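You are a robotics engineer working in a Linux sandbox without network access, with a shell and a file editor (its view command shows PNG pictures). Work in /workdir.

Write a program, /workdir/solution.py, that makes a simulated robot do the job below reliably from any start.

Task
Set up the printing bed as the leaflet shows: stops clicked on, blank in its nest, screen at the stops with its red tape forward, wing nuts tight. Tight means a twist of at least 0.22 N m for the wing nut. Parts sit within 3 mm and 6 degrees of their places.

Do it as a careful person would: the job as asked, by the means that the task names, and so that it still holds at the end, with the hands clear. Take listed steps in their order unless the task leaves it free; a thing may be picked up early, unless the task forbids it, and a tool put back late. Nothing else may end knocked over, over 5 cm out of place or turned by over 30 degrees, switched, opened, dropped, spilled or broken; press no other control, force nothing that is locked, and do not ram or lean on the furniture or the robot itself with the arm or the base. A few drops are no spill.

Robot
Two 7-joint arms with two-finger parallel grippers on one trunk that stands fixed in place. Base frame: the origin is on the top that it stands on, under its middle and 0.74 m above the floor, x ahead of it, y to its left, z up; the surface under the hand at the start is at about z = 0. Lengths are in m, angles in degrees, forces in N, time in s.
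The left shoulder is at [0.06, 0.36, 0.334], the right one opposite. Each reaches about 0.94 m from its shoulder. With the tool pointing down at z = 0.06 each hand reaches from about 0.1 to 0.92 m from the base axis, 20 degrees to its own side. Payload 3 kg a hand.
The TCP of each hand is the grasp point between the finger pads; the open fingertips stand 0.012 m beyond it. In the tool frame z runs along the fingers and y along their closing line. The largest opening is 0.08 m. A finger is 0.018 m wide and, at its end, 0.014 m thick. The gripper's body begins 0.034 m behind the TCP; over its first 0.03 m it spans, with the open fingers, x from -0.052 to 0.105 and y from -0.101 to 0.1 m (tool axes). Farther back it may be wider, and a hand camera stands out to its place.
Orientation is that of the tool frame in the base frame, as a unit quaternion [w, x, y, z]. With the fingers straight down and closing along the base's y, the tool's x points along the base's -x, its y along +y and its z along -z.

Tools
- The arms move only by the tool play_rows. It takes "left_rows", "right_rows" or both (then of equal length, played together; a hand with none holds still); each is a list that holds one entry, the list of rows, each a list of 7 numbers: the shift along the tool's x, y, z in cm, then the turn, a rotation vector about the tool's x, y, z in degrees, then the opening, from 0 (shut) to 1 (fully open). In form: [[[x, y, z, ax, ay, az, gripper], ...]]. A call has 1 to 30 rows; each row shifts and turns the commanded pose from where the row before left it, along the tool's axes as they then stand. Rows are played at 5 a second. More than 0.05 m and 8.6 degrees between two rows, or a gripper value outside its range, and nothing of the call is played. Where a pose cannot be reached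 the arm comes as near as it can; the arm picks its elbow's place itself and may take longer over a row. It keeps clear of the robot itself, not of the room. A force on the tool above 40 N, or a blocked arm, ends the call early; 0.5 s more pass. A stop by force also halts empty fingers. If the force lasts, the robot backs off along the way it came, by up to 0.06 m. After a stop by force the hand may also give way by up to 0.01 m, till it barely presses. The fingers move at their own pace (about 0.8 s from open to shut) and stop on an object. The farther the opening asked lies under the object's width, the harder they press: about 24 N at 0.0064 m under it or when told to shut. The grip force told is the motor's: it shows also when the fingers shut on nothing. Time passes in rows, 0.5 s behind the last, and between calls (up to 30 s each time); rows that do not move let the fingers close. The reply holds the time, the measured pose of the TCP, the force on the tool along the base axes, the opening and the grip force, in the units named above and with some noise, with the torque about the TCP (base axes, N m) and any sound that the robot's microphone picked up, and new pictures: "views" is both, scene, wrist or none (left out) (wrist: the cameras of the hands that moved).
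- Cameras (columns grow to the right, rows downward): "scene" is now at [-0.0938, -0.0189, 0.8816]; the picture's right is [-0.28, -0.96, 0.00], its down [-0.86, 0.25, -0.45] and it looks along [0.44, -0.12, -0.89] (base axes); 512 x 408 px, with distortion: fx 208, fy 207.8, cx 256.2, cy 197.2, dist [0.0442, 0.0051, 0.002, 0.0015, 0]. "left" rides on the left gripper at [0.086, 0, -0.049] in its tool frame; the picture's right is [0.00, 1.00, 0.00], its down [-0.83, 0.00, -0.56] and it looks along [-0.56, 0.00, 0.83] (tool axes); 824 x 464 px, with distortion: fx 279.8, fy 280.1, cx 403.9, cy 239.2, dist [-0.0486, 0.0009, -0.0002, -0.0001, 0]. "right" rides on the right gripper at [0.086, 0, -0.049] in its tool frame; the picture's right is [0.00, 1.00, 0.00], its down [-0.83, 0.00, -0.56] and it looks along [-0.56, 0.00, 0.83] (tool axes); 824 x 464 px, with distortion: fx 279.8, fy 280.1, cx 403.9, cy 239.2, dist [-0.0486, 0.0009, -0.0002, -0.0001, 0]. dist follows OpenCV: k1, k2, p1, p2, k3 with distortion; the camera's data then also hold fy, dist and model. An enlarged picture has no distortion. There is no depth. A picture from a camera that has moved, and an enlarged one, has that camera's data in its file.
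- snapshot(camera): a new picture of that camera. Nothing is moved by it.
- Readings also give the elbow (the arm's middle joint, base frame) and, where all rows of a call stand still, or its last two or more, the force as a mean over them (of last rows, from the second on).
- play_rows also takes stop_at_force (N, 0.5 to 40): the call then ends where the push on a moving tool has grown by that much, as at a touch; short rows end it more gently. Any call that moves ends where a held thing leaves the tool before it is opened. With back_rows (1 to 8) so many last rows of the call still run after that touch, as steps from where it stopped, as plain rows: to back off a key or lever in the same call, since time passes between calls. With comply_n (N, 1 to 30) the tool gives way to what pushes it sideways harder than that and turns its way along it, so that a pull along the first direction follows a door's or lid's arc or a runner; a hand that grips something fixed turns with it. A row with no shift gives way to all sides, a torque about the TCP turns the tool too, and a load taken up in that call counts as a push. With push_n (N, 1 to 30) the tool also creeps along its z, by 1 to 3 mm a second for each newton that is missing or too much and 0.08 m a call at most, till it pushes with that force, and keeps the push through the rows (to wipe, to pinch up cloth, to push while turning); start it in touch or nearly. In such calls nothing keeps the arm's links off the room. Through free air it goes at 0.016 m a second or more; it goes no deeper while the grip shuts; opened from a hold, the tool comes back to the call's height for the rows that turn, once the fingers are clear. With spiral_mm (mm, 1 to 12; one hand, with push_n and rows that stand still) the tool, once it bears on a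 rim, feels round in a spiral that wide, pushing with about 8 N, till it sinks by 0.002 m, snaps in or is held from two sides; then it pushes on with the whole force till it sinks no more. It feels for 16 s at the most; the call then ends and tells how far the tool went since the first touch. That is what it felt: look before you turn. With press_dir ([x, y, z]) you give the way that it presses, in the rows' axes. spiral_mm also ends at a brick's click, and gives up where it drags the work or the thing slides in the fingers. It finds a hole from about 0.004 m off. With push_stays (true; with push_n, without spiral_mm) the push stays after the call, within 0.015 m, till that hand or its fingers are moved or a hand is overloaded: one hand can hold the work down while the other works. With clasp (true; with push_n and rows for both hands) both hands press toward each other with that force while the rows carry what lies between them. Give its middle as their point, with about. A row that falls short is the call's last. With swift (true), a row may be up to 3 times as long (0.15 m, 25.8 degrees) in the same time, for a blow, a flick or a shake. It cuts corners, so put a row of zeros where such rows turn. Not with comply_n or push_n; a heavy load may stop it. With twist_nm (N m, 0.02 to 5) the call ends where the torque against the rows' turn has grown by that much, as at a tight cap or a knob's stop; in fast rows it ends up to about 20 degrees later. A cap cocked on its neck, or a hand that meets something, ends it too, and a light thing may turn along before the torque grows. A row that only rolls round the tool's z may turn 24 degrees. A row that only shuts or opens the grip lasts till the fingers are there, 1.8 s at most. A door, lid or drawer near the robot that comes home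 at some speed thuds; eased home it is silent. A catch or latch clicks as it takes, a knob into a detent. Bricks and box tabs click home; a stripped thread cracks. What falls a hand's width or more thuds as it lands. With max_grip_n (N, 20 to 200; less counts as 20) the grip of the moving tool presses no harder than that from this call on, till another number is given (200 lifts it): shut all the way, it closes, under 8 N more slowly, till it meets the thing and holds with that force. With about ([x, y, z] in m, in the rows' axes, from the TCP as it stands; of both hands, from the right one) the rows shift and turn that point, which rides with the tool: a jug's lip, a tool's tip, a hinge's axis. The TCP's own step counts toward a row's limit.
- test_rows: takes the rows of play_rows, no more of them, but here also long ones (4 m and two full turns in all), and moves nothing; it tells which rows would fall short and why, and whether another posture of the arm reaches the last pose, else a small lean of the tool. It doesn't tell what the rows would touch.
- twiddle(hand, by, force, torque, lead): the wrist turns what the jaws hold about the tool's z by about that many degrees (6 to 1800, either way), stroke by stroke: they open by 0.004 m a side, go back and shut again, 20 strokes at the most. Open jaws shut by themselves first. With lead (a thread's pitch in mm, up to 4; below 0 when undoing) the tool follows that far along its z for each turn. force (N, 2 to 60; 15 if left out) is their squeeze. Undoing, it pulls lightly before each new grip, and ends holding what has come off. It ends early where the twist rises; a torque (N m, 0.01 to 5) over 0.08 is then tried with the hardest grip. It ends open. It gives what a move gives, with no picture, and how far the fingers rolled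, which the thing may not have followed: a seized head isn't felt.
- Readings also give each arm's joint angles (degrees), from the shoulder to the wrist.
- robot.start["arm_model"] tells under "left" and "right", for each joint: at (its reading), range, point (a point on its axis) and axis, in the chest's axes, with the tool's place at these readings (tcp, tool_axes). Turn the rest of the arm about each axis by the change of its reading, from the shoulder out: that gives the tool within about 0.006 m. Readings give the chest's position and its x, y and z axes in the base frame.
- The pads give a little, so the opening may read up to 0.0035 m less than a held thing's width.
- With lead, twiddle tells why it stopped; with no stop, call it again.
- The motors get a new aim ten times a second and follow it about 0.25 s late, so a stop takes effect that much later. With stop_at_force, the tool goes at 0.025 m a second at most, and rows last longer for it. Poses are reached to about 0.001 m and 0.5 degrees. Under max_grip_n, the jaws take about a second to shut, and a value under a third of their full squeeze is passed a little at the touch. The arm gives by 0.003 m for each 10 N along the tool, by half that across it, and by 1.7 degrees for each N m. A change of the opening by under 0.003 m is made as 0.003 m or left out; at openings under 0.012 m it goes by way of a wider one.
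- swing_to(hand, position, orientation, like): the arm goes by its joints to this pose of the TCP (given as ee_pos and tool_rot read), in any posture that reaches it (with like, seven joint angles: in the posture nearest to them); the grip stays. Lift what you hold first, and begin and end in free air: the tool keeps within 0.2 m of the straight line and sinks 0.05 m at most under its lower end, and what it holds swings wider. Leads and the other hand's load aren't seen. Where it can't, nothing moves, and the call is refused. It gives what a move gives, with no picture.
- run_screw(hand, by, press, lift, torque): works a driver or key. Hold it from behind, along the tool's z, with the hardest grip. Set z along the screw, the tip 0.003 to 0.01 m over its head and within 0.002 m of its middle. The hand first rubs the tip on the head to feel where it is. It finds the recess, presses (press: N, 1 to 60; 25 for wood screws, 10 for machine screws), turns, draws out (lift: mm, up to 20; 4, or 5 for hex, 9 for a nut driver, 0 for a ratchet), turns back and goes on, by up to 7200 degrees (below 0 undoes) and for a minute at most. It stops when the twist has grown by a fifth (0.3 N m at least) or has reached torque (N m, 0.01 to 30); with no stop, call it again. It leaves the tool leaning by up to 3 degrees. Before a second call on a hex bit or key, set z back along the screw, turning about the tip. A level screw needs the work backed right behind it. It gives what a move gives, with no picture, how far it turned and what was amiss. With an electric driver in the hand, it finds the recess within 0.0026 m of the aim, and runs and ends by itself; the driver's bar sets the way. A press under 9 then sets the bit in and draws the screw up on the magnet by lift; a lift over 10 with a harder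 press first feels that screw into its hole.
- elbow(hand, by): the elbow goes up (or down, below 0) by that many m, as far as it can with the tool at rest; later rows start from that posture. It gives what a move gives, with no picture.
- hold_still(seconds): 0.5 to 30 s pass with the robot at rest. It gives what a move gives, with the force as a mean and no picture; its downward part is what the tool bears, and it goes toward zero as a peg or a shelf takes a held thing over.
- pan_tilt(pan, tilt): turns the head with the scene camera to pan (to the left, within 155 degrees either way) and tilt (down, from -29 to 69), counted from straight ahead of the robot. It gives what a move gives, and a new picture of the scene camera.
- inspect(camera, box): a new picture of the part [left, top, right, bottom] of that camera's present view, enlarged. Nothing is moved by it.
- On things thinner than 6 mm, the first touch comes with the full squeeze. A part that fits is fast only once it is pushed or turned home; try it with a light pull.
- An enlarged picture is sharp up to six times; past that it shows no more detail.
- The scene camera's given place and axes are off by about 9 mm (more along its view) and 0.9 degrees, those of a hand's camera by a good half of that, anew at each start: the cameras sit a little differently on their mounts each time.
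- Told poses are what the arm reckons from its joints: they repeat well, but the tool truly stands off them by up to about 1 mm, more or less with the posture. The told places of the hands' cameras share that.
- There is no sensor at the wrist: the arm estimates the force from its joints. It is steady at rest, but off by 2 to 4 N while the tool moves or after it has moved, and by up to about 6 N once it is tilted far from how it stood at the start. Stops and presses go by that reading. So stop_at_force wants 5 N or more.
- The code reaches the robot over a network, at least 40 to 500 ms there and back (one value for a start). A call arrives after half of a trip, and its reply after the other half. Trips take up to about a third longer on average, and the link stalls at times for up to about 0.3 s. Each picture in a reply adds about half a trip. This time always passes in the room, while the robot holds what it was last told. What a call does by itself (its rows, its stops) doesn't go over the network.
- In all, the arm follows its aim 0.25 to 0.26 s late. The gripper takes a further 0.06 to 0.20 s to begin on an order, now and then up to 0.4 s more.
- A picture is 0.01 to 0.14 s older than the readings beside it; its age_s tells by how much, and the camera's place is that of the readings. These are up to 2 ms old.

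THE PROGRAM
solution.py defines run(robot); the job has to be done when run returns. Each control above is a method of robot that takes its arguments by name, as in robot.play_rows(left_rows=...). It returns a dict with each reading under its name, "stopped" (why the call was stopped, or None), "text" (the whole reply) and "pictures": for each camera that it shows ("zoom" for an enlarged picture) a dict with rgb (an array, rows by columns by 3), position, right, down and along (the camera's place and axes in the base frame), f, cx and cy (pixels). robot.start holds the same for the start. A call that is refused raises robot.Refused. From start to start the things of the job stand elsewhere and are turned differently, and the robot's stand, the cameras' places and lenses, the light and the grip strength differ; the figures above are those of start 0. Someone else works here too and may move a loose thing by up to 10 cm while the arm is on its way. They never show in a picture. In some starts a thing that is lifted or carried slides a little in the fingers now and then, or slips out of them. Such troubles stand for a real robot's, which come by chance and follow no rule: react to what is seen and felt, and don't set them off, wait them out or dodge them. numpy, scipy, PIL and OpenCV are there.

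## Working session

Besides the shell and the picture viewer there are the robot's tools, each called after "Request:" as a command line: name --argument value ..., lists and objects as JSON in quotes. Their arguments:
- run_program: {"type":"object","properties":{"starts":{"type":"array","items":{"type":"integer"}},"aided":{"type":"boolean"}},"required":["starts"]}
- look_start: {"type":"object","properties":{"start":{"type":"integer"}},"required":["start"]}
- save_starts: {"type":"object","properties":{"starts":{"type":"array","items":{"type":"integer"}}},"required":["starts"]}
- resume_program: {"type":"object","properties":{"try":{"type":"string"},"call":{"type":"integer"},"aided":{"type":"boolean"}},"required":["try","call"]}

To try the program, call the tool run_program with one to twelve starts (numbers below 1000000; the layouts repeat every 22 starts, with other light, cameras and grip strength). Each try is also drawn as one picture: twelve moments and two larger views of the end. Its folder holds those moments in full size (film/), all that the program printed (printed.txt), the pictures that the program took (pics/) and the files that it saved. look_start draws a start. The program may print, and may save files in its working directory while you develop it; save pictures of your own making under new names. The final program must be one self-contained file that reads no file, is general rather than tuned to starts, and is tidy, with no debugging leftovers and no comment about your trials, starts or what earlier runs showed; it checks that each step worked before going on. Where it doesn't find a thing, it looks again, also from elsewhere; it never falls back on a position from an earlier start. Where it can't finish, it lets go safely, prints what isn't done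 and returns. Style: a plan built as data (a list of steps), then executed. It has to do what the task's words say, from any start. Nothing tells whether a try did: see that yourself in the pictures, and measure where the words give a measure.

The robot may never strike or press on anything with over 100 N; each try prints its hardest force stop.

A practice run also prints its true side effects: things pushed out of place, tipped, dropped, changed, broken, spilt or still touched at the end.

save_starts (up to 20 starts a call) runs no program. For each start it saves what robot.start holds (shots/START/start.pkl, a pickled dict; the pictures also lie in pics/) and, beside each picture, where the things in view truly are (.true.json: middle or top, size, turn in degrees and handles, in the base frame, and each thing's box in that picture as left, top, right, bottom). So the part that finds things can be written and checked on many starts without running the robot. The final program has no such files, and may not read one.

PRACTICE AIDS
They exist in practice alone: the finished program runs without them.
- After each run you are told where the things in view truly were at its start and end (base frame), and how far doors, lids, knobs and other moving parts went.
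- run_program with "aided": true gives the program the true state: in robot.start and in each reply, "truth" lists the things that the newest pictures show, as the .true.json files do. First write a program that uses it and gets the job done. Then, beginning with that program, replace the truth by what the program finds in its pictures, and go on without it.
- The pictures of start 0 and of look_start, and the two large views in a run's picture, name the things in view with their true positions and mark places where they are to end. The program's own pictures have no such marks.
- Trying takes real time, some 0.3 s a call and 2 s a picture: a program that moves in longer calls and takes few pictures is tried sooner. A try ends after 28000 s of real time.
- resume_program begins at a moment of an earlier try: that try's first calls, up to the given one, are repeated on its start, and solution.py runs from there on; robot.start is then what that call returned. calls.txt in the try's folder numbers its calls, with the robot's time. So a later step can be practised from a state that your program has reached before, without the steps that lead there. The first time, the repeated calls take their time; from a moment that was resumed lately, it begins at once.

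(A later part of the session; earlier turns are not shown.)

Request:
run_program --starts '[0,2,6,7,8,9,10,11]' --aided true

```text
start 0: the program ran to its end; ended at 445 s after 281 calls; force stops 1, the hardest at 40 N; side effects: none; picture: runs/025_start0/film.png
truly, at the start (base frame, m): printing bed middle [0.355, -0.13, 0.037], turned -90.0 degrees; sign blank middle [0.248, 0.138, 0.015], turned -63.0 degrees; printing screen middle [0.423, -0.454, 0.01], turned -95.0 degrees; clamp strap middle [0.163, -0.073, 0.005], turned -144.0 degrees; clamp strap middle [0.477, 0.141, 0.005], turned -77.0 degrees; register stop middle [0.221, 0.015, 0.01], turned -12.0 degrees; register stop middle [0.355, 0.099, 0.01], turned 99.0 degrees; register stop middle [0.482, 0.203, 0.01], turned -82.0 degrees; wing nut middle [0.202, -0.206, 0.008], turned -52.0 degrees; wing nut middle [0.298, -0.373, 0.008], turned 17.0 degrees; printing leaflet middle [0.655, -0.19, 0.133], turned -88.0 degrees; reflective tape roll middle [0.62, -0.55, 0.013], turned 180.0 degrees; reflective tape roll middle [0.7, -0.48, 0.013], turned 180.0 degrees; reflective tape roll middle [0.61, -0.67, 0.013], turned 180.0 degrees; reflective tape roll middle [0.72, -0.6, 0.013], turned 180.0 degrees
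truly, at the end (base frame, m): printing bed middle [0.355, -0.13, 0.037], turned -90.0 degrees; sign blank middle [0.343, -0.13, 0.024], turned -90.0 degrees; printing screen middle [0.368, 0.217, 0.01], turned 150.0 degrees; clamp strap middle [0.163, -0.073, 0.005], turned -144.0 degrees; clamp strap middle [0.477, 0.141, 0.005], turned -77.0 degrees; register stop middle [0.268, -0.19, 0.031], turned -6.0 degrees; register stop middle [0.268, -0.07, 0.031], turned 39.0 degrees; register stop middle [0.343, -0.026, 0.031], turned -51.0 degrees; wing nut middle [0.202, -0.206, 0.008], turned -52.0 degrees; wing nut middle [0.298, -0.373, 0.008], turned 17.0 degrees
screen: the bed was out of sight
screen: the bed was out of sight
screen: something lies on the chosen place
screen: something lies on the chosen place
screen: something lies on the chosen place
screen: something lies on the chosen place
screen: no bare place is in reach
screen: no bare place is in reach
screen: no bare place is in reach
screen: no bare place is in reach
screen: no bare place is in reach
screen: no bare place is in reach
screen: no bare place is in reach
screen: no bare place is in reach
screen: no bare place is in reach
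screen: no bare place is in reach
screen: no bare place is in reach
screen: no bare place is in reach
screen: no bare place is in reach
screen: no bare place is in reach
screen: no bare place is in reach
screen: no bare place is in reach
screen: no bare place is in reach
screen: no bare place is in reach
screen: no bare place is in reach
screen: no bare place is in reach
screen: no bare place is in reach
stopping: too many setbacks with the screen
not done: screen, first strap, second strap, first wing nut, second wing nut
END real 758

start 2: the program ran to its end; ended at 1740 s after 1603 calls; force stops 0; side effects: pressed on wally- with the arm or base; picture: runs/025_start2/film.png
truly, at the start (base frame, m): printing bed middle [0.334, -0.082, 0.037], turned 10.0 degrees; sign blank middle [0.257, 0.128, 0.015], turned -115.0 degrees; printing screen middle [0.394, -0.406, 0.01], turned 83.0 degrees; clamp strap middle [0.44, 0.137, 0.005], turned 17.0 degrees; clamp strap middle [0.526, 0.092, 0.005], turned -33.0 degrees; register stop middle [0.364, 0.082, 0.01], turned -88.0 degrees; register stop middle [0.373, 0.125, 0.01], turned -72.0 degrees; register stop middle [0.5, 0.262, 0.01], turned 144.0 degrees; wing nut middle [0.258, -0.298, 0.008], turned 109.0 degrees; wing nut middle [0.183, -0.356, 0.008], turned -7.0 degrees; printing leaflet middle [0.679, -0.08, 0.133], turned -90.0 degrees; reflective tape roll middle [0.62, -0.5, 0.013], turned -180.0 degrees; reflective tape roll middle [0.7, -0.43, 0.013], turned -180.0 degrees
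truly, at the end (base frame, m): printing bed middle [0.334, -0.082, 0.037], turned 10.0 degrees; printing screen middle [0.336, -0.093, 0.038], turned 10.0 degrees; clamp strap middle [0.263, -0.028, 0.053], turned 10.0 degrees; clamp strap middle [0.381, -0.007, 0.053], turned 10.0 degrees; register stop middle [0.29, -0.178, 0.031], turned -47.0 degrees; register stop middle [0.408, -0.157, 0.031], turned -115.0 degrees; register stop middle [0.233, -0.112, 0.031], turned 32.0 degrees; wing nut middle [0.263, -0.027, 0.068], turned -159.0 degrees; wing nut middle [0.461, -0.282, 0.007], turned -126.0 degrees
blank: the blank has slipped out of the fingers
blank: the blank cannot be seated as it is held
blank: something lies on the chosen place
blank: something lies on the chosen place
blank: the blank has slipped out of the fingers
second wing nut: the left hand would fall short
second wing nut: the left hand would fall short
second wing nut: the fingers met something on the way to the wing nut
second wing nut: the left hand would fall short
second wing nut: the fingers met something on the way to the wing nut
second wing nut: the wing nut is not where it was
second wing nut: the wing nut is not where it was
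second wing nut: the wing nut is not where it was
second wing nut: no hand can take the wing nut where it lies
second wing nut: the wing nut is not where it was
second wing nut: the wing nut is not where it was
second wing nut: the wing nut is not where it was
second wing nut: the wing nut is not where it was
second wing nut: the wing nut is not where it was
second wing nut: the wing nut is not where it was
second wing nut: the wing nut is not where it was
second wing nut: the wing nut is not where it was
second wing nut: the wing nut is not where it was
second wing nut: the wing nut is not where it was
second wing nut: the wing nut is not where it was
second wing nut: the wing nut is not where it was
second wing nut: the wing nut is not where it was
second wing nut: the wing nut is not where it was
second wing nut: the wing nut is not where it was
second wing nut: the wing nut is not where it was
second wing nut: the wing nut is not where it was
stopping: too many setbacks with the second wing nut
not done: second wing nut
END real 3026

start 6: the program ran to its end; ended at 994 s after 690 calls; force stops 0; side effects: none; picture: runs/025_start6/film.png
truly, at the start (base frame, m): printing bed middle [0.414, -0.137, 0.037], turned -1.0 degrees; sign blank middle [0.264, 0.113, 0.015], turned -88.0 degrees; printing screen middle [0.404, -0.405, 0.01], turned 45.0 degrees; clamp strap middle [0.17, 0.093, 0.005], turned 149.0 degrees; clamp strap middle [0.519, 0.189, 0.005], turned -74.0 degrees; register stop middle [0.261, 0.005, 0.01], turned 31.0 degrees; register stop middle [0.368, 0.049, 0.01], turned -116.0 degrees; register stop middle [0.424, 0.263, 0.01], turned -55.0 degrees; wing nut middle [0.153, -0.231, 0.008], turned 146.0 degrees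; printing leaflet middle [0.679, -0.13, 0.133], turned -90.0 degrees; reflective tape roll middle [0.62, -0.55, 0.013], turned -180.0 degrees
truly, at the end (base frame, m): printing bed middle [0.413, -0.136, 0.037], turned -1.0 degrees; printing screen middle [0.413, -0.149, 0.038], turned -1.0 degrees; clamp strap middle [0.474, -0.072, 0.053], turned -1.0 degrees; clamp strap middle [0.354, -0.07, 0.053], turned -1.0 degrees; register stop middle [0.351, -0.222, 0.031], turned 59.0 degrees; register stop middle [0.308, -0.147, 0.031], turned -115.0 degrees; register stop middle [0.471, -0.224, 0.031], turned -144.0 degrees; wing nut middle [0.353, -0.07, 0.068], turned -114.0 degrees; wing nut middle [0.385, -0.364, 0.007], turned 0.0 degrees
second wing nut: the left hand would fall short
second wing nut: something lies on the chosen place
second wing nut: something lies on the chosen place
second wing nut: something lies on the chosen place
second wing nut: something lies on the chosen place
second wing nut: something lies on the chosen place
second wing nut: something lies on the chosen place
second wing nut: something lies on the chosen place
second wing nut: something lies on the chosen place
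second wing nut: something lies on the chosen place
second wing nut: something lies on the chosen place
second wing nut: something lies on the chosen place
second wing nut: something lies on the chosen place
second wing nut: something lies on the chosen place
second wing nut: something lies on the chosen place
second wing nut: something lies on the chosen place
second wing nut: something lies on the chosen place
second wing nut: something lies on the chosen place
second wing nut: something lies on the chosen place
second wing nut: something lies on the chosen place
second wing nut: something lies on the chosen place
second wing nut: something lies on the chosen place
second wing nut: something lies on the chosen place
second wing nut: the right arm finds no way there
second wing nut: the right arm finds no way there
second wing nut: the right arm finds no way there
second wing nut: no bare place is in reach
second wing nut: no bare place is in reach
second wing nut: no bare place is in reach
stopping: too many setbacks with the second wing nut
not done: second wing nut
END real 1399

start 7: the program ran to its end; ended at 1619 s after 1365 calls; force stops 0; side effects: none; picture: runs/025_start7/film.png
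truly, at the start (base frame, m): printing bed middle [0.428, -0.174, 0.037], turned -75.0 degrees; sign blank middle [0.238, 0.145, 0.015], turned -87.0 degrees; printing screen middle [0.392, -0.522, 0.01], turned -56.0 degrees; clamp strap middle [0.391, 0.312, 0.005], turned 157.0 degrees; clamp strap middle [0.48, 0.075, 0.005], turned -144.0 degrees; register stop middle [0.458, 0.158, 0.01], turned -117.0 degrees; wing nut middle [0.222, -0.263, 0.008], turned -50.0 degrees; printing leaflet middle [0.679, -0.13, 0.133], turned -90.0 degrees; reflective tape roll middle [0.62, -0.55, 0.013], turned -180.0 degrees; reflective tape roll middle [0.61, -0.67, 0.013], turned -180.0 degrees; reflective tape roll middle [0.7, -0.48, 0.013], turned -180.0 degrees; steel die middle [0.39, -0.84, 0.008], turned -87.0 degrees; reflective tape roll middle [0.72, -0.6, 0.013], turned -180.0 degrees; steel die middle [0.285, -0.83, 0.008], turned -93.0 degrees
truly, at the end (base frame, m): printing bed middle [0.423, -0.17, 0.037], turned -73.0 degrees; printing screen middle [0.413, -0.174, 0.038], turned -73.0 degrees; clamp strap middle [0.504, -0.209, 0.053], turned -73.0 degrees; clamp strap middle [0.468, -0.094, 0.053], turned -73.0 degrees; register stop middle [0.323, -0.138, 0.031], turned 157.0 degrees; register stop middle [0.358, -0.253, 0.031], turned -118.0 degrees; register stop middle [0.381, -0.074, 0.031], turned -71.0 degrees; wing nut middle [0.469, -0.094, 0.068], turned -130.0 degrees; wing nut middle [0.221, -0.298, 0.007], turned 121.0 degrees
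first wing nut: the left arm finds no way there
first wing nut: the wing nut lies otherwise than it seemed
second wing nut: the wing nut is not where it was
second wing nut: the wing nut is not where it was
second wing nut: the left arm finds no way there
second wing nut: the wing nut is not where it was
second wing nut: the wing nut is not where it was
second wing nut: the wing nut is not where it was
second wing nut: the wing nut is not where it was
second wing nut: the wing nut is not where it was
second wing nut: the wing nut is not where it was
second wing nut: the wing nut is not where it was
second wing nut: the wing nut is not where it was
second wing nut: the wing nut is not where it was
second wing nut: the wing nut is not where it was
second wing nut: the wing nut is not where it was
second wing nut: the wing nut is not where it was
second wing nut: the wing nut is not where it was
second wing nut: the wing nut is not where it was
second wing nut: the wing nut is not where it was
second wing nut: the wing nut is not where it was
second wing nut: the wing nut is not where it was
second wing nut: the wing nut is not where it was
second wing nut: the wing nut is not where it was
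second wing nut: the wing nut is not where it was
second wing nut: the wing nut is not where it was
second wing nut: the wing nut is not where it was
second wing nut: the wing nut is not where it was
second wing nut: the wing nut is not where it was
second wing nut: the wing nut is not where it was
second wing nut: the wing nut is not where it was
second wing nut: the wing nut is not where it was
stopping: too many setbacks with the second wing nut
not done: second wing nut
END real 2609

start 8: the program ran to its end; ended at 748 s after 518 calls; force stops 0; side effects: none; picture: runs/025_start8/film.png
truly, at the start (base frame, m): printing bed middle [0.308, -0.117, 0.037], turned -169.0 degrees; sign blank middle [0.268, 0.155, 0.015], turned -113.0 degrees; printing screen middle [0.457, -0.447, 0.01], turned -63.0 degrees; clamp strap middle [0.492, 0.072, 0.005], turned 107.0 degrees; clamp strap middle [0.152, 0.061, 0.005], turned -85.0 degrees; register stop middle [0.497, -0.064, 0.01], turned -177.0 degrees; register stop middle [0.347, 0.068, 0.01], turned 115.0 degrees; register stop middle [0.478, 0.123, 0.01], turned 31.0 degrees; wing nut middle [0.285, -0.307, 0.008], turned -163.0 degrees; wing nut middle [0.41, -0.297, 0.008], turned -88.0 degrees; printing leaflet middle [0.679, -0.13, 0.133], turned -90.0 degrees; reflective tape roll middle [0.62, -0.55, 0.013], turned 180.0 degrees; reflective tape roll middle [0.7, -0.48, 0.013], turned 180.0 degrees; reflective tape roll middle [0.61, -0.67, 0.013], turned 180.0 degrees; reflective tape roll middle [0.72, -0.6, 0.013], turned 180.0 degrees
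truly, at the end (base frame, m): printing bed middle [0.308, -0.117, 0.037], turned -169.0 degrees; sign blank middle [0.305, -0.106, 0.024], turned 11.0 degrees; printing screen middle [0.382, -0.416, 0.01], turned -180.0 degrees; clamp strap middle [0.492, 0.072, 0.005], turned 107.0 degrees; clamp strap middle [0.152, 0.061, 0.005], turned -85.0 degrees; register stop middle [0.233, -0.044, 0.031], turned -167.0 degrees; register stop middle [0.35, -0.021, 0.031], turned 126.0 degrees; register stop middle [0.408, -0.085, 0.031], turned -4.0 degrees; wing nut middle [0.285, -0.307, 0.008], turned -163.0 degrees; wing nut middle [0.41, -0.297, 0.008], turned -88.0 degrees
side stop: the stop is not where it was
screen: the bed was out of sight
screen: the bed was out of sight
screen: the bed was out of sight
screen: the bed was out of sight
screen: the bed was out of sight
screen: the bed was out of sight
screen: the bed was out of sight
screen: the bed was out of sight
screen: the bed was out of sight
screen: the bed was out of sight
screen: the bed was out of sight
screen: the bed was out of sight
screen: the bed was out of sight
screen: the bed was out of sight
screen: the bed was out of sight
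stopping: too many setbacks with the screen
not done: screen, first strap, second strap, first wing nut, second wing nut
END real 1141

start 9: the program ran to its end; ended at 787 s after 486 calls; force stops 0; side effects: none; picture: runs/025_start9/film.png
truly, at the start (base frame, m): printing bed middle [0.401, -0.149, 0.037], turned 173.0 degrees; sign blank middle [0.256, 0.142, 0.015], turned -87.0 degrees; printing screen middle [0.387, -0.453, 0.01], turned -77.0 degrees; clamp strap middle [0.417, 0.272, 0.005], turned 14.0 degrees; clamp strap middle [0.494, 0.054, 0.005], turned 113.0 degrees; register stop middle [0.315, 0.085, 0.01], turned -137.0 degrees; register stop middle [0.408, 0.072, 0.01], turned -84.0 degrees; register stop middle [0.424, 0.168, 0.01], turned -173.0 degrees; wing nut middle [0.184, -0.267, 0.008], turned 120.0 degrees; wing nut middle [0.123, -0.252, 0.008], turned -106.0 degrees; printing leaflet middle [0.671, -0.087, 0.133], turned -88.0 degrees; reflective tape roll middle [0.62, -0.55, 0.013], turned 180.0 degrees; reflective tape roll middle [0.61, -0.67, 0.013], turned 180.0 degrees; reflective tape roll middle [0.7, -0.48, 0.013], turned 180.0 degrees
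truly, at the end (base frame, m): printing bed middle [0.399, -0.148, 0.037], turned 173.0 degrees; printing screen middle [0.401, -0.135, 0.038], turned 173.0 degrees; clamp strap middle [0.331, -0.205, 0.053], turned 174.0 degrees; clamp strap middle [0.451, -0.221, 0.053], turned 173.0 degrees; register stop middle [0.47, -0.069, 0.031], turned -175.0 degrees; register stop middle [0.351, -0.054, 0.031], turned -123.0 degrees; register stop middle [0.505, -0.149, 0.031], turned 119.0 degrees; wing nut middle [0.311, 0.024, 0.007], turned 142.0 degrees; wing nut middle [0.628, 0.199, 0.007], turned -120.0 degrees
first front stop: the stop is not where it was
screen: the screen has slipped out of the fingers
first wing nut: the left arm finds no way there
first wing nut: the left hand would fall short
first wing nut: the left arm finds no way there
first wing nut: the wing nut has slipped out of the fingers
first wing nut: the left hand would fall short
first wing nut: the left hand would fall short
first wing nut: something lies on the chosen place
first wing nut: something lies on the chosen place
first wing nut: something lies on the chosen place
first wing nut: something lies on the chosen place
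first wing nut: something lies on the chosen place
first wing nut: something lies on the chosen place
first wing nut: something lies on the chosen place
first wing nut: something lies on the chosen place
first wing nut: something lies on the chosen place
first wing nut: something lies on the chosen place
first wing nut: something lies on the chosen place
first wing nut: something lies on the chosen place
first wing nut: something lies on the chosen place
first wing nut: something lies on the chosen place
first wing nut: something lies on the chosen place
first wing nut: something lies on the chosen place
first wing nut: something lies on the chosen place
first wing nut: something lies on the chosen place
first wing nut: something lies on the chosen place
first wing nut: something lies on the chosen place
first wing nut: something lies on the chosen place
first wing nut: something lies on the chosen place
stopping: too many setbacks with the first wing nut
not done: first wing nut, second wing nut
END real 1112

start 10: the program ran to its end; ended at 1889 s after 1410 calls; force stops 0; side effects: none; picture: runs/025_start10/film.png
truly, at the start (base frame, m): printing bed middle [0.382, -0.036, 0.037], turned -171.0 degrees; sign blank middle [0.258, 0.249, 0.015], turned -86.0 degrees; printing screen middle [0.441, -0.338, 0.01], turned -20.0 degrees; clamp strap middle [0.124, 0.213, 0.005], turned -53.0 degrees; clamp strap middle [0.502, 0.236, 0.005], turned -162.0 degrees; register stop middle [0.407, 0.166, 0.01], turned 27.0 degrees; register stop middle [0.446, 0.259, 0.01], turned 71.0 degrees; register stop middle [0.438, 0.355, 0.01], turned 87.0 degrees; wing nut middle [0.098, -0.22, 0.008], turned 18.0 degrees; wing nut middle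 [0.24, -0.265, 0.008], turned 62.0 degrees; printing leaflet middle [0.68, -0.032, 0.133], turned -90.0 degrees; reflective tape roll middle [0.7, -0.38, 0.013], turned 180.0 degrees; reflective tape roll middle [0.62, -0.45, 0.013], turned 180.0 degrees; reflective tape roll middle [0.72, -0.5, 0.013], turned 180.0 degrees
truly, at the end (base frame, m): printing bed middle [0.381, -0.034, 0.037], turned -171.0 degrees; printing screen middle [0.38, -0.021, 0.038], turned -171.0 degrees; clamp strap middle [0.333, -0.109, 0.053], turned -171.0 degrees; clamp strap middle [0.452, -0.089, 0.053], turned -171.0 degrees; register stop middle [0.482, -0.005, 0.031], turned 5.0 degrees; register stop middle [0.426, 0.061, 0.031], turned 51.0 degrees; register stop middle [0.308, 0.042, 0.031], turned -144.0 degrees; wing nut middle [0.12, -0.265, 0.007], turned -153.0 degrees; wing nut middle [0.451, -0.089, 0.068], turned -155.0 degrees
side stop: the stop is not where it was
second wing nut: the left arm finds no way there
second wing nut: the wing nut has slipped out of the fingers
second wing nut: no hand can take the wing nut where it lies
second wing nut: no hand can take the wing nut where it lies
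second wing nut: no hand can take the wing nut where it lies
second wing nut: no hand can take the wing nut where it lies
second wing nut: no hand can take the wing nut where it lies
second wing nut: no hand can take the wing nut where it lies
second wing nut: no hand can take the wing nut where it lies
second wing nut: no hand can take the wing nut where it lies
second wing nut: no hand can take the wing nut where it lies
second wing nut: no hand can take the wing nut where it lies
second wing nut: no hand can take the wing nut where it lies
second wing nut: no hand can take the wing nut where it lies
second wing nut: no hand can take the wing nut where it lies
second wing nut: no hand can take the wing nut where it lies
second wing nut: no hand can take the wing nut where it lies
second wing nut: no hand can take the wing nut where it lies
second wing nut: no hand can take the wing nut where it lies
second wing nut: no hand can take the wing nut where it lies
second wing nut: no hand can take the wing nut where it lies
second wing nut: no hand can take the wing nut where it lies
second wing nut: no hand can take the wing nut where it lies
second wing nut: no hand can take the wing nut where it lies
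second wing nut: no hand can take the wing nut where it lies
second wing nut: no hand can take the wing nut where it lies
second wing nut: no hand can take the wing nut where it lies
second wing nut: no hand can take the wing nut where it lies
second wing nut: no hand can take the wing nut where it lies
second wing nut: no hand can take the wing nut where it lies
stopping: too many setbacks with the second wing nut
not done: second wing nut
END real 2921

start 11: the program ran to its end; ended at 1074 s after 807 calls; force stops 0; side effects: none; picture: runs/025_start11/film.png
truly, at the start (base frame, m): printing bed middle [0.305, -0.071, 0.037], turned 10.0 degrees; sign blank middle [0.214, 0.226, 0.015], turned -111.0 degrees; printing screen middle [0.432, -0.326, 0.01], turned -108.0 degrees; clamp strap middle [0.223, 0.109, 0.005], turned 24.0 degrees; clamp strap middle [0.269, 0.324, 0.005], turned -88.0 degrees; register stop middle [0.332, 0.096, 0.01], turned 149.0 degrees; register stop middle [0.453, 0.229, 0.01], turned 178.0 degrees; register stop middle [0.39, 0.304, 0.01], turned 170.0 degrees; wing nut middle [0.285, -0.314, 0.008], turned -172.0 degrees; wing nut middle [0.249, -0.369, 0.008], turned 44.0 degrees; reflective tape roll middle [0.62, -0.45, 0.013], turned -180.0 degrees; reflective tape roll middle [0.7, -0.38, 0.013], turned -180.0 degrees; printing leaflet middle [0.665, -0.088, 0.133], turned -93.0 degrees; reflective tape roll middle [0.72, -0.5, 0.013], turned -180.0 degrees; reflective tape roll middle [0.61, -0.57, 0.013], turned -180.0 degrees; reflective tape roll middle [0.71, -0.62, 0.013], turned 180.0 degrees
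truly, at the end (base frame, m): printing bed middle [0.305, -0.068, 0.037], turned 9.0 degrees; printing screen middle [0.307, -0.08, 0.038], turned 9.0 degrees; clamp strap middle [0.236, -0.013, 0.053], turned 10.0 degrees; clamp strap middle [0.354, 0.006, 0.053], turned 9.0 degrees; register stop middle [0.378, -0.144, 0.031], turned 99.0 degrees; register stop middle [0.204, -0.097, 0.031], turned 93.0 degrees; register stop middle [0.26, -0.163, 0.031], turned 146.0 degrees; wing nut middle [0.235, -0.013, 0.068], turned -148.0 degrees; wing nut middle [0.354, 0.006, 0.068], turned -120.0 degrees
second wing nut: the left arm finds no way there
second wing nut: the left arm finds no way there
second wing nut: the right arm finds no way there
second wing nut: the right arm finds no way there
second wing nut: the right arm finds no way there
second wing nut: the right arm finds no way there
second wing nut: the right arm finds no way there
second wing nut: the right arm finds no way there
second wing nut: the right arm finds no way there
second wing nut: the right arm finds no way there
second wing nut: the right arm finds no way there
second wing nut: the right arm finds no way there
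second wing nut: the right arm finds no way there
second wing nut: the right arm finds no way there
second wing nut: the right arm finds no way there
second wing nut: the right arm finds no way there
second wing nut: the right arm finds no way there
second wing nut: the right arm finds no way there
END real 1489
```

```bash
cd /workdir/runs && sed -n 1,175p 025_start0/trace.txt | cut -c1-210 | grep -v '^    ' | tail -150
```

```text
[  61.2 #30]  swing left True (361.7,-199.1,171.4 y95.0 p8) [  30   36   38   99  -28   62 -186] off plan 0.0
[  64.9 #33]  swing left True (347.2,-124.1,170.0 y145.0 p-20) [  62   12   -4  136  -28   15 -131] off plan 4.0
[  66.0 #35]  calibrate 5 0.73 [ 342.55 -129.4    -0.16] [  0.05  -0.04 -90.07]
[  66.0 #35] camera left True [-2.21  1.09  1.45] [-0.19 -0.28 -0.36] (342.5,-129.4,0.0 y-90.1)
[  70.8 #36]  swing left True (380.0,360.1,600.0 y-0.0 p-20) [ -2 -23   2 100   0 123  -1] off plan 0.0
[  73.3 #37]  swing right True (350.0,150.6,380.0 y-20.0 p-22) [ 52   9   2 101  21  78  68] off plan 2.0
[  74.5 #40]   recognise screen/0(425.7,-453.9,0.0 y-95.0) q0.75
[  74.5 #41]   recognise blank/0(248.7,137.3,12.0 y117.5) q0.94
[  74.5 #42]   recognise strap/0(164.6,-73.7,0.0 y-144.0) q0.85
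[  74.5 #43]   recognise strap/0(478.0,141.6,0.0 y-77.4) q0.68
[  74.5 #44]   recognise stop/0(483.0,202.9,0.0 y-0.0) q0.93
[  74.5 #45]   recognise stop/0(355.9,99.2,0.0 y-0.0) q0.91
[  74.5 #46]   recognise stop/0(225.2,21.1,0.0 y-0.0) q0.27
[  74.5 #47]   recognise wing nut/1(204.1,-205.6,0.0 y-142.8) q0.68
[  74.5 #48]   recognise wing nut/1(300.4,-373.0,0.0 y-72.0) q0.66
[  82.6 #49]  swing right True (350.0,-129.4,380.0 y20.0 p-22) [ 36 -19  -1 130   5  91  15] off plan 1.0
[  83.8 #52]   recognise stop/0(221.0,14.6,0.0 y-0.0) q0.88
[  87.8 #53]  swing right True (350.0,-429.4,380.0 y-20.0 p-22) [ -4 -32  -9 140  -1  94   9] off plan 0.0
[  89.0 #55]
[  89.0 #55]  ways stop/0(483.0,202.9,0.0 y-0.0) q0.93 {'rfit': np.float64(0.5), 'rshunt': np.float64(9.0), 'lfit': np.float64(0.5), 'lshunt': np.float64(9.0)}
[  89.0 #55]  ways stop/0(355.9,99.2,0.0 y-0.0) q0.91 {'rfit': np.float64(0.5), 'rshunt': np.float64(9.0), 'lfit': np.float64(1.8), 'lshunt': np.float64(9.1)}
[  89.0 #55]  ways stop/0(221.0,14.6,0.0 y-0.0) q0.88 {'rfit': np.float64(1.5), 'rshunt': np.float64(10.0), 'lfit': np.float64(2.3), 'lshunt': np.float64(11.5)}
[  89.0 #55] TAKE right stop/0(483.0,202.9,0.0 y-0.0) q0.93 fit tool (483.0,202.9,19.5 y90.0 p0)
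[  97.5 #56]  swing right True (483.0,202.9,159.5 y90.0 p0) [ 51  38   2  89  -2  53 -36] off plan 1.0
[  99.9 #59]   recognise stop/0(482.3,202.5,0.0 y-0.0) q0.88
[  99.9 #59]   located stop/0(482.3,202.5,0.0 y-0.0) q0.88 [('r stop', [221, 15, 10], -12, 0), ('r stop', [355, 99, 10], 99, 0), ('r stop', [482, 203, 10], -82, 0)]
[ 101.8 #61]   located stop/0(482.1,202.4,0.0 y-0.0) q0.88 [('r stop', [221, 15, 10], -12, 0), ('r stop', [355, 99, 10], 99, 0), ('r stop', [482, 203, 10], -82, 0)]
[ 106.3 #64]   shut 17.3 (482.1,202.4,19.7 y90.4 p-0) F [-0.1 -2.6  1.9]
[ 108.0 #66]   held q0.94 w17.3 [ 0.09 -0.09 -0.55] [ 0.02 -0.08  0.  ] tilt -0.1
[ 108.0 #66] PLACE side stop
[ 111.0 #67]  swing right True (342.5,-24.6,158.5 y120.3 p-0) [ 45   0   5 149   0  31 -70] off plan 3.0
[ 112.4 #70]   held q0.98 w17.3 [-0.1  -0.01  0.08] [-0.01 -0.04 -0.  ] tilt -0.1
[ 112.4 #71]   bed q0.84 n613 (343.8,-130.0,-0.3 y-89.8) [ 0.59  1.25 -0.27] [ 0.08 -0.01  0.23]
[ 114.5 #74]   held q0.90 w17.3 [ 0.05  0.01 -0.03] [-0.08  0.03  0.  ] tilt -0.1
[ 114.5 #74]   bed q0.77 n1354 (343.5,-130.2,-0.2 y-90.0) [ 0.25 -0.34 -0.22] [ 0.14 -0.03 -0.12]
[ 123.7 #83]   lower True [-0.28  0.02  0.63] [ 0.12 -0.36 -0.32] F [ 0.9 -2.7  0.8] [ 45  20   3 148  -5  13 -67]
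[ 128.4 #87]   shut 0.0 (343.1,-25.6,64.5 y120.7 p0) F [-0.2 -2.  -1.4]
[ 134.9 #93]   stopped play_rows stopped in row 2 (right hand): the force on the tool passed its limit at 40 N (the readings are from after the stop); the commande
[ 134.9 #93]    heard: snap
[ 135.8 #94]   click heard: snap
[ 135.8 #94] >> done: side stop
[ 135.8 #94]  ways stop/0(355.9,99.2,0.0 y-0.0) q0.91 {'rfit': np.float64(2.0), 'rshunt': np.float64(9.0), 'lfit': np.float64(1.8), 'lshunt': np.float64(9.1)}
[ 135.8 #94]  ways stop/0(221.0,14.6,0.0 y-0.0) q0.88 {'rfit': np.float64(2.3), 'rshunt': np.float64(9.9), 'lfit': np.float64(2.1), 'lshunt': np.float64(11.5)}
[ 135.8 #94] TAKE left stop/0(355.9,99.2,0.0 y-0.0) q0.91 fit tool (355.9,99.2,19.5 y-60.0 p0)
[ 142.7 #96]  swing right True (380.0,-359.9,600.0 y-0.0 p-20) [ -2 -23   1 100   0 123  -1] off plan 1.0
[ 145.8 #97]  swing left True (355.9,99.2,159.5 y-60.0 p0) [ 36  -7   6 157   1  30 -20] off plan 5.0
[ 147.4 #100]   recognise stop/0(354.2,100.2,0.0 y-0.0) q0.89
[ 147.4 #100]   located stop/0(354.2,100.2,0.0 y-0.0) q0.89 [('r stop', [221, 15, 10], -12, 0), ('r stop', [355, 99, 10], 99, 0), ('r stop', [343, -26, 31], -51, 0)]
[ 149.4 #102]   located stop/0(354.0,100.2,0.0 y-0.0) q0.90 [('r stop', [221, 15, 10], -12, 0), ('r stop', [355, 99, 10], 99, 0), ('r stop', [343, -26, 31], -51, 0)]
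[ 153.5 #105]   shut 16.3 (354.1,100.2,19.6 y-60.2 p-0) F [ 0.6 -1.6  1.9]
[ 155.4 #107]   held q0.96 w16.3 [-0.17  0.14  0.04] [-0.18 -0.36  0.01] tilt -0.2
[ 155.4 #107] PLACE first front stop
[ 157.5 #108]  swing left True (268.7,-70.1,158.6 y-120.1 p-0) [ 62   5   2 141  -1  34 -55] off plan 0.0
[ 158.9 #111]   held q0.90 w16.3 [-0.03  0.01  0.02] [-0.15  0.06  0.01] tilt -0.2
[ 158.9 #112]   bed q0.80 n775 (342.3,-129.2,-0.1 y-90.1) [-1.05 -1.19 -0.11] [-0.02  0.07 -0.1 ]
[ 161.1 #115]   held q0.91 w16.3 [-0.11 -0.01  0.06] [ 0.03 -0.12  0.  ] tilt -0.3
[ 161.1 #115]   bed q0.78 n1058 (342.5,-129.6,-0.3 y-90.1) [ 0.39  0.27 -0.26] [ 0.05 -0.11 -0.02]
[ 170.5 #124]   lower True [-0.51 -0.09  0.37] [-0.4  -0.18 -0.22] F [-1.6 -1.5  0.7] [ 62  23   2 140  -3  16 -53]
[ 175.2 #128]   shut 0.0 (268.5,-69.4,65.0 y-120.0 p-0) F [ 0.4 -0.8  0.7]
[ 182.5 #135]    heard: snap
[ 183.6 #136]   click heard: snap
[ 183.6 #136] >> done: first front stop
[ 183.6 #136]  ways stop/0(221.0,14.6,0.0 y-0.0) q0.88 {'rfit': np.float64(6.1), 'rshunt': np.float64(10.0), 'lfit': np.float64(2.2), 'lshunt': np.float64(11.4)}
[ 183.6 #136] TAKE left stop/0(221.0,14.6,0.0 y-0.0) q0.88 fit tool (219.4,15.5,20.5 y-30.0 p-22)
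[ 189.9 #138]  swing left True (230.5,9.1,160.5 y-30.0 p-22) [ 58   1   2 144  13  55  21] off plan 0.0
[ 191.7 #141]   recognise stop/0(220.5,16.0,0.0 y-0.0) q0.90
[ 191.7 #141]   located stop/0(220.5,16.0,0.0 y-0.0) q0.89 [('r stop', [221, 15, 10], -12, 0), ('r stop', [268, -70, 31], 39, 0), ('r stop', [343, -26, 31], -51, 0)]
[ 193.8 #143]   located stop/0(220.0,16.0,0.0 y-0.0) q0.92 [('r stop', [221, 15, 10], -12, 0), ('r stop', [268, -70, 31], 39, 0), ('r stop', [343, -26, 31], -51, 0)]
[ 197.9 #146]   shut 16.5 (218.5,16.8,21.2 y-30.2 p-22) F [ 0.1 -1.6  1.2]
[ 199.8 #148]   held q0.93 w16.5 [0.57 0.21 0.27] [-0.06 -0.57 -0.1 ] tilt -0.5
[ 199.8 #148] PLACE second front stop
[ 202.5 #149]  swing left True (278.5,-195.7,160.1 y-30.0 p-23) [ 50  31  17 100   5  68  34] off plan 0.0
[ 203.8 #152]   held q0.92 w16.5 [ 0.    0.01 -0.  ] [0.03 0.03 0.01] tilt -0.5
[ 203.8 #153]   bed q0.83 n690 (342.9,-129.5,-0.0 y-90.1) [-0.11  0.35 -0.04] [ 0.1  -0.12 -0.01]
[ 206.1 #156]   held q0.92 w16.5 [-0.   -0.   -0.01] [0.01 0.09 0.  ] tilt -0.4
[ 206.1 #156]   bed q0.77 n785 (343.1,-129.2,-0.2 y-90.0) [-0.31  0.22 -0.18] [ 0.22 -0.06  0.13]
[ 211.1 #160]   ease blocked [  3.73   0.18 -11.03] [ 0.14 -0.09  0.24] F [ 0.3 -0.6  4.9]
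[ 214.9 #161]   stopped play_rows stopped in row 2 (left hand): it sank and bears again, or is held from two sides; the commanded pose is now the measured one
[ 214.9 #161]    the left tool went since the first touch: [-0.0013, 0.0, -0.0128]
[ 214.9 #161]   lower True [-0.28 -0.41  1.2 ] [ 0.38 -0.59  0.12] F [-0.8 -0.4  2.4] [ 51  42  16 103   3  54  33]
[ 219.6 #165]   shut 0.0 (267.4,-189.5,66.5 y-29.9 p-22) F [-0.5 -0.5 -0.9]
[ 225.8 #171]    heard: snap
[ 226.9 #172]   click heard: snap
[ 226.9 #172] >> done: second front stop
[ 226.9 #172]  ways blank/0(248.7,137.3,12.0 y117.5) q0.94 {'rfit': np.float64(2.5), 'rshunt': np.float64(6.8), 'lfit': np.float64(7.1), 'lshunt': np.float64(7.8)}
[ 226.9 #172] TAKE right blank/0(248.7,137.3,12.0 y117.5) q0.94 fit tool (248.7,137.3,25.0 y117.5 p0)
[ 231.6 #174]  swing left True (380.0,360.1,600.0 y-0.0 p-20) [ -2 -23   2 100   0 123  -1] off plan 1.0
[ 234.5 #175]  swing right True (248.7,137.3,165.0 y117.5 p0) [ 54  12  15 131  -5  38 -45] off plan 2.0
[ 236.5 #178]   recognise blank/0(247.9,137.6,12.0 y117.5) q0.90
[ 236.5 #178]   located blank/0(247.9,137.6,12.0 y117.5) q0.90 [(' blank', [248, 138, 15], -63, 0)]
[ 238.4 #180]   located blank/0(247.9,137.3,12.0 y117.5) q0.94 [(' blank', [248, 138, 15], -63, 0)]
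[ 242.9 #183]   shut 54.0 (247.8,137.3,25.0 y117.5 p-0) F [ 0.  -1.4  0.6]
[ 244.6 #185]   held q0.84 w54.0 [-0.29  0.05  0.26] [ 0.11 -0.13  0.06] tilt -0.5
[ 244.6 #185] PLACE blank
[ 248.8 #186]  swing right True (343.4,-129.0,142.3 y90.1 p-0) [113 -41 -84 157 -61  48  -9] off plan 3.0
[ 250.2 #189]   held q0.83 w54.0 [ 0.11 -0.01 -0.14] [-0.16  0.04 -0.08] tilt -0.4
[ 250.2 #190]   bed q0.74 n533 (343.4,-130.1,-0.3 y-89.8) [ 0.91  0.28 -0.32] [-0.08  0.04  0.11]
[ 252.4 #193]   held q0.94 w54.0 [ 0.04 -0.02  0.03] [-0.02 -0.04  0.  ] tilt -0.5
[ 252.4 #193]   bed q0.66 n1317 (343.2,-130.2,0.1 y-89.9) [ 0.15 -0.16  0.09] [ 0.42 -0.04 -0.08]
[ 258.5 #198]   lower True [-0.4   0.29 -0.36] [-0.08 -0.26  0.43] F [-1.  -1.4  3.1] [ 140  -41 -118  152  -82   36    5]
[ 261.9 #203]   bed q0.73 n1548 (343.2,-130.0,-0.0 y-89.9) [-0.25  0.   -0.  ] [0.1  0.1  0.05]
[ 261.9 #203]   confirm q0.97 [0.18 0.23 0.25] [ 0.1   0.07 -0.33] [(' blank', [343, -130, 24], -90, 0)]
[ 261.9 #203] >> done: blank
[ 261.9 #203]  ways screen/0(425.7,-453.9,0.0 y-95.0) q0.75 {'rfit': np.float64(8.2), 'rshunt': np.float64(7.1)}
[ 261.9 #203] TAKE right screen/0(425.7,-453.9,0.0 y-95.0) q0.75 shunt tool (481.5,-458.8,15.5 y85.0 p0)
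[ 270.0 #205]  swing right True (481.5,-458.8,155.5 y85.0 p0) [  0  -1 -13 150   0  31 -98] off plan 8.0
[ 271.6 #208]   recognise screen/0(423.4,-454.3,0.0 y-94.9) q0.79
[ 271.6 #208]   located screen/0(423.4,-454.3,0.0 y-94.9) q0.79 [('screen', [423, -454, 10], -95, 0)]
[ 273.8 #210]   located screen/0(423.5,-454.1,0.0 y-94.9) q0.61 [('screen', [423, -454, 10], -95, 0)]
[ 278.5 #213]   shut 17.8 (479.1,-458.5,15.6 y85.1 p-0) F [-0.3 -0.3  1.2]
[ 280.2 #215]   held q0.67 w17.8 [-0.61  0.1   1.17] [-0.57  0.07 -0.14] tilt -0.3
[ 280.2 #215] PUT DOWN
[ 289.2 #216]  swing right True (488.6,-447.9,156.9 y60.0 p-0) [  0   0 -12 149  -1  31 -71] off plan 11.0
[ 292.3 #221]   held q0.75 w17.8 [-0.04  0.02  0.06] [-0.03 -0.14 -0.02] tilt -0.4
[ 302.2 #230]  put screen/0(439.9,-420.0,0.0 y-119.8) q0.00 [('screen', [440, -420, 10], -120, 0)]
[ 302.2 #230]  ways screen/0(439.9,-420.0,0.0 y-119.8) q0.00 {'rfit': np.float64(3.7), 'rshunt': np.float64(11.0), 'lfit': np.float64(1.9)}
[ 302.2 #230] TAKE left screen/0(439.9,-420.0,0.0 y-119.8) q0.00 fit tool (390.4,-393.7,17.4 y-119.8 p15)
[ 306.0 #231]  swing right True (380.0,-359.9,600.0 y-0.0 p-20) [ -1 -23   1 100   0 123   0] off plan 1.0
[ 309.4 #232]  swing left True (394.8,-386.1,157.4 y-119.8 p15) [ 59  60   9  53   6  58 -60] off plan 1.0
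[ 311.2 #235]   recognise screen/0(439.5,-419.7,0.0 y-120.2) q0.58
[ 311.2 #235]   located screen/0(439.5,-419.7,0.0 y-120.2) q0.58 [('screen', [440, -420, 10], -120, 0)]
[ 313.2 #237]   recognise screen/0(439.8,-419.6,0.0 y-120.2) q0.45
[ 313.2 #237]   recognise screen/0(441.4,-416.8,0.0 y59.7) q0.45
[ 313.2 #237]   located screen/0(439.8,-419.6,0.0 y-120.2) q0.45 [('screen', [440, -420, 10], -120, 0)]
[ 318.7 #240]   shut 17.8 (390.0,-391.7,16.9 y-120.2 p15) F [ 0.6 -3.3  1.4]
[ 320.4 #242]   held q0.68 w17.8 [ 0.16 -0.74  1.26] [-0.11 -0.04  0.2 ] tilt -0.1
[ 320.4 #242] PLACE screen
[ 324.1 #243]  swing left True (284.9,-123.8,169.7 y-89.8 p15) [ 49   9  16 140  12  19 -37] off plan 3.0
[ 325.5 #246]   held q0.66 w17.8 [-0.11 -0.06  0.13] [ 0.04 -0.05  0.  ] tilt -0.1
[ 325.5 #247]   bed q0.00 n0 (343.2,-130.0,0.0 y-89.9) [0. 0. 0.] [0. 0. 0.]
[ 330.6 #248]  swing left True (380.0,360.1,600.0 y-0.0 p-20) [ -2 -23   2 100   0 123  -1] off plan 0.0
[ 330.6 #250] bed (343.4,-129.6,0.0 y-89.8)
[ 330.6 #250] TROUBLE the bed was out of sight [('ng bed', [355, -130, 37], -90, 0), (' blank', [343, -130, 24], -90, 0), ('screen', [376, 416, 594], 0, 35), (' strap', [163, -73, 5], -144, 0), (' strap', [477,
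[ 330.6 #250] >> screen: the bed was out of sight
[ 330.6 #250] PLACE screen
[ 339.8 #251]  swing left True (285.2,-123.3,169.8 y-89.8 p15) [ 44   9  21 140  10  19 -34] off plan 3.0
[ 341.1 #254]   held q0.67 w17.8 [-0.13 -0.01  0.04] [0.06 0.   0.07] tilt -0.1
[ 341.1 #255]   bed q0.00 n0 (343.4,-129.6,0.0 y-89.8) [0. 0. 0.] [0. 0. 0.]
[ 346.0 #256]  swing left True (380.0,360.1,600.0 y-0.0 p-20) [ -1 -23   1 100   0 123   0] off plan 2.0
[ 346.0 #258] bed (343.3,-129.7,0.0 y-89.8)
[ 346.0 #258] TROUBLE the bed was out of sight [('ng bed', [355, -130, 37], -90, 0), (' blank', [343, -130, 24], -90, 0), ('screen', [376, 416, 594], 0, 35), (' strap', [163, -73, 5], -144, 0), (' strap', [477,
[ 346.0 #258] >> screen: the bed was out of sight
[ 346.0 #258] PUT DOWN
[ 359.5 #259]  swing left True (561.0,237.6,158.4 y30.0 p15) [ 27   8 -13 140 -23  22  65] off plan 1.0
[ 360.9 #262] TROUBLE something lies on the chosen place [('ng bed', [355, -130, 37], -90, 0), (' blank', [343, -130, 24], -90, 0), ('screen', [533, 286, 151], 30, 0), (' strap', [163, -73, 5], -144, 0), (' str
[ 360.9 #262] >> screen: something lies on the chosen place
[ 360.9 #262] PUT DOWN
[ 369.1 #263]  swing left True (380.0,360.1,600.0 y-0.0 p-20) [ -2 -23   2 100   0 123  -1] off plan 0.0
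[ 372.4 #264]  swing left True (419.0,-337.0,158.4 y-150.0 p15) [ 54  58  10  56   7  67 -93] off plan 0.0
[ 373.7 #267] TROUBLE something lies on the chosen place [('ng bed', [355, -130, 37], -90, 0), (' blank', [343, -130, 24], -90, 0), ('screen', [447, -385, 151], -150, 0), (' strap', [163, -73, 5], -144, 0), (' 
```

```bash
cd /workdir && ls runs/025_start0/*.jpg | tail -45 | head -30 | xargs -n1 basename | tr '\n' ' '; cat mont.py; grep -n "bed q" runs/025_start*/trace.txt | grep -v "q0.[6-9]" | cut -c1-170 | head -50
```

```text
o014_rec89.jpg o015_pick.jpg o016_held.jpg o017_rec90.jpg o018_pick.jpg o019_held.jpg o020_rec90.jpg o021_pick.jpg o022_held.jpg o023_placed.jpg o024_rec79.jpg o025_pick.jpg o026_rec58.jpg o027_rec45.jpg o028_rec45.jpg o029_pick.jpg o030_nobed.jpg o031_trouble.jpg o032_nobed.jpg o033_trouble.jpg o034_trouble.jpg o035_trouble.jpg o036_trouble.jpg o037_trouble.jpg o038_trouble.jpg o039_trouble.jpg o040_trouble.jpg o041_trouble.jpg o042_trouble.jpg o043_trouble.jpg import sys
from PIL import Image
def mont(files,out,cols=2,rot=0,scale=1):
    ims=[Image.open(f).convert('RGB').rotate(rot,expand=True) for f in files]
    ims=[i.resize((int(i.width*scale),int(i.height*scale)),Image.LANCZOS) for i in ims]
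    w=max(i.width for i in ims);h=max(i.height for i in ims)
    rows=(len(ims)+cols-1)//cols
    W=Image.new('RGB',(w*cols,h*rows))
    for k,i in enumerate(ims): W.paste(i,((k%cols)*w,(k//cols)*h))
    W.save(out)
if __name__=='__main__':
    import argparse
    a=argparse.ArgumentParser();a.add_argument('f',nargs='+');a.add_argument('-o',default='/tmp/m.png');a.add_argument('-c',type=int,default=2);a.add_argument('-r',type=int,default=0);a.add_argument('-s',type=float,default=1)
    a=a.parse_args();mont(a.f,a.o,a.c,a.r,a.s)
runs/025_start0/trace.txt:155:[ 325.5 #247]   bed q0.00 n0 (343.2,-130.0,0.0 y-89.9) [0. 0. 0.] [0. 0. 0.]
runs/025_start0/trace.txt:163:[ 341.1 #255]   bed q0.00 n0 (343.4,-129.6,0.0 y-89.8) [0. 0. 0.] [0. 0. 0.]
runs/025_start2/trace.txt:227:[ 427.3 #356]   bed q0.56 n1585 (335.1,-95.9,-0.5 y9.3) [-0.21 -0.68 -0.5 ] [0.12 0.15 0.02]
runs/025_start2/trace.txt:229:[ 444.4 #378]   bed q0.52 n1669 (335.2,-96.4,-0.1 y9.2) [ 0.06 -0.49 -0.14] [ 0.4   0.17 -0.09]
runs/025_start2/trace.txt:245:[ 463.2 #398]   bed q0.58 n1433 (335.6,-95.4,-0.1 y9.4) [-0.09 -1.17 -0.08] [ 0.3  -0.25  0.01]
runs/025_start2/trace.txt:247:[ 465.3 #401]   bed q0.58 n1455 (335.6,-95.2,-0.1 y9.4) [ 0.02  0.2  -0.1 ] [ 0.29 -0.19 -0.  ]
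runs/025_start6/trace.txt:160:[ 366.8 #273]   bed q0.56 n1582 (414.0,-149.3,0.3 y-1.0) [0.82 0.07 0.27] [ 0.01  0.28 -0.25]
runs/025_start7/trace.txt:158:[ 330.8 #288]   bed q0.54 n2054 (416.4,-177.1,-0.3 y-74.6) [ 0.42 -0.14 -0.29] [-0.29  0.48  0.04]
runs/025_start7/trace.txt:177:[ 358.7 #309]   bed q0.56 n1564 (415.7,-177.9,-0.7 y-74.6) [-0.07 -0.58 -0.69] [-0.   -0.07 -0.12]
runs/025_start7/trace.txt:180:[ 378.2 #331]   bed q0.49 n1663 (415.8,-177.9,-0.5 y-74.4) [ 0.12  0.16 -0.51] [ 0.24 -0.03  0.19]
runs/025_start7/trace.txt:244:[ 487.1 #410]   bed q0.56 n1968 (417.3,-177.3,-0.9 y-74.7) [-0.16  0.44 -0.89] [-0.02 -0.26  0.24]
runs/025_start8/trace.txt:148:[ 321.2 #235]   bed q0.00 n0 (305.3,-105.6,0.0 y-168.4) [0. 0. 0.] [ 0.  0. -0.]
runs/025_start8/trace.txt:156:[ 335.5 #242]   bed q0.00 n0 (306.7,-108.4,0.0 y-169.1) [0. 0. 0.] [ 0.  0. -0.]
runs/025_start8/trace.txt:176:[ 381.2 #274]   bed q0.00 n0 (306.7,-108.4,0.0 y-169.1) [0. 0. 0.] [ 0.  0. -0.]
runs/025_start8/trace.txt:184:[ 393.3 #281]   bed q0.00 n0 (306.7,-108.4,0.0 y-169.0) [-0.  0.  0.] [0. 0. 0.]
runs/025_start8/trace.txt:204:[ 437.8 #314]   bed q0.00 n0 (306.6,-108.4,0.0 y-169.1) [ 0. -0.  0.] [ 0.  0. -0.]
runs/025_start8/trace.txt:212:[ 449.9 #321]   bed q0.00 n0 (306.7,-108.4,0.0 y-169.0) [0. 0. 0.] [0. 0. 0.]
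runs/025_start8/trace.txt:232:[ 495.1 #353]   bed q0.00 n0 (306.7,-108.4,0.0 y-169.1) [0. 0. 0.] [ 0.  0. -0.]
runs/025_start8/trace.txt:240:[ 507.4 #360]   bed q0.00 n0 (306.7,-108.4,0.0 y-169.1) [0. 0. 0.] [ 0.  0. -0.]
runs/025_start8/trace.txt:260:[ 552.4 #393]   bed q0.00 n0 (306.6,-108.4,0.0 y-169.1) [0. 0. 0.] [0. 0. 0.]
runs/025_start8/trace.txt:268:[ 563.7 #400]   bed q0.00 n0 (306.7,-108.4,0.0 y-169.0) [0. 0. 0.] [0. 0. 0.]
runs/025_start8/trace.txt:288:[ 605.5 #433]   bed q0.00 n0 (306.7,-108.5,0.0 y-169.0) [ 0. -0.  0.] [ 0.  0. -0.]
runs/025_start8/trace.txt:296:[ 616.8 #440]   bed q0.00 n0 (306.7,-108.4,0.0 y-169.0) [0. 0. 0.] [0. 0. 0.]
runs/025_start8/trace.txt:316:[ 659.2 #472]   bed q0.00 n0 (306.6,-108.4,0.0 y-169.1) [0. 0. 0.] [ 0.  0. -0.]
runs/025_start8/trace.txt:324:[ 670.1 #479]   bed q0.00 n0 (306.7,-108.4,0.0 y-169.1) [0. 0. 0.] [0. 0. 0.]
runs/025_start8/trace.txt:344:[ 711.0 #511]   bed q0.00 n0 (306.7,-108.5,0.0 y-169.1) [0. 0. 0.] [ 0.  0. -0.]
runs/025_start9/trace.txt:133:[ 304.9 #203]   bed q0.58 n1247 (402.7,-137.7,0.3 y173.2) [0.11 0.24 0.34] [0.26 0.1  0.05]
runs/025_start9/trace.txt:188:[ 449.3 #313]   bed q0.58 n1681 (403.3,-137.0,0.5 y173.1) [ 0.06 -0.08  0.45] [0.04 0.04 0.03]
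runs/025_start9/trace.txt:203:[ 477.2 #331]   bed q0.59 n624 (401.5,-136.5,0.3 y173.2) [ 1.88 -0.35  0.34] [0.19 0.07 0.04]
runs/025_start9/trace.txt:205:[ 480.2 #334]   bed q0.50 n1386 (402.1,-136.3,0.0 y173.1) [-0.58 -0.25  0.04] [-0.1  -0.15 -0.04]
runs/025_start9/trace.txt:209:[ 512.2 #345]   bed q0.45 n1559 (400.6,-136.7,0.2 y172.5) [1.45 0.62 0.21] [ 0.8   0.02 -0.64]
```

```bash
cd /workdir && d=runs/025_start0; python3 mont.py $d/o030_nobed.jpg $d/o034_trouble.jpg $d/o035_trouble.jpg $d/o029_pick.jpg -c 2 -s 0.85
```

```text
(no output)
```

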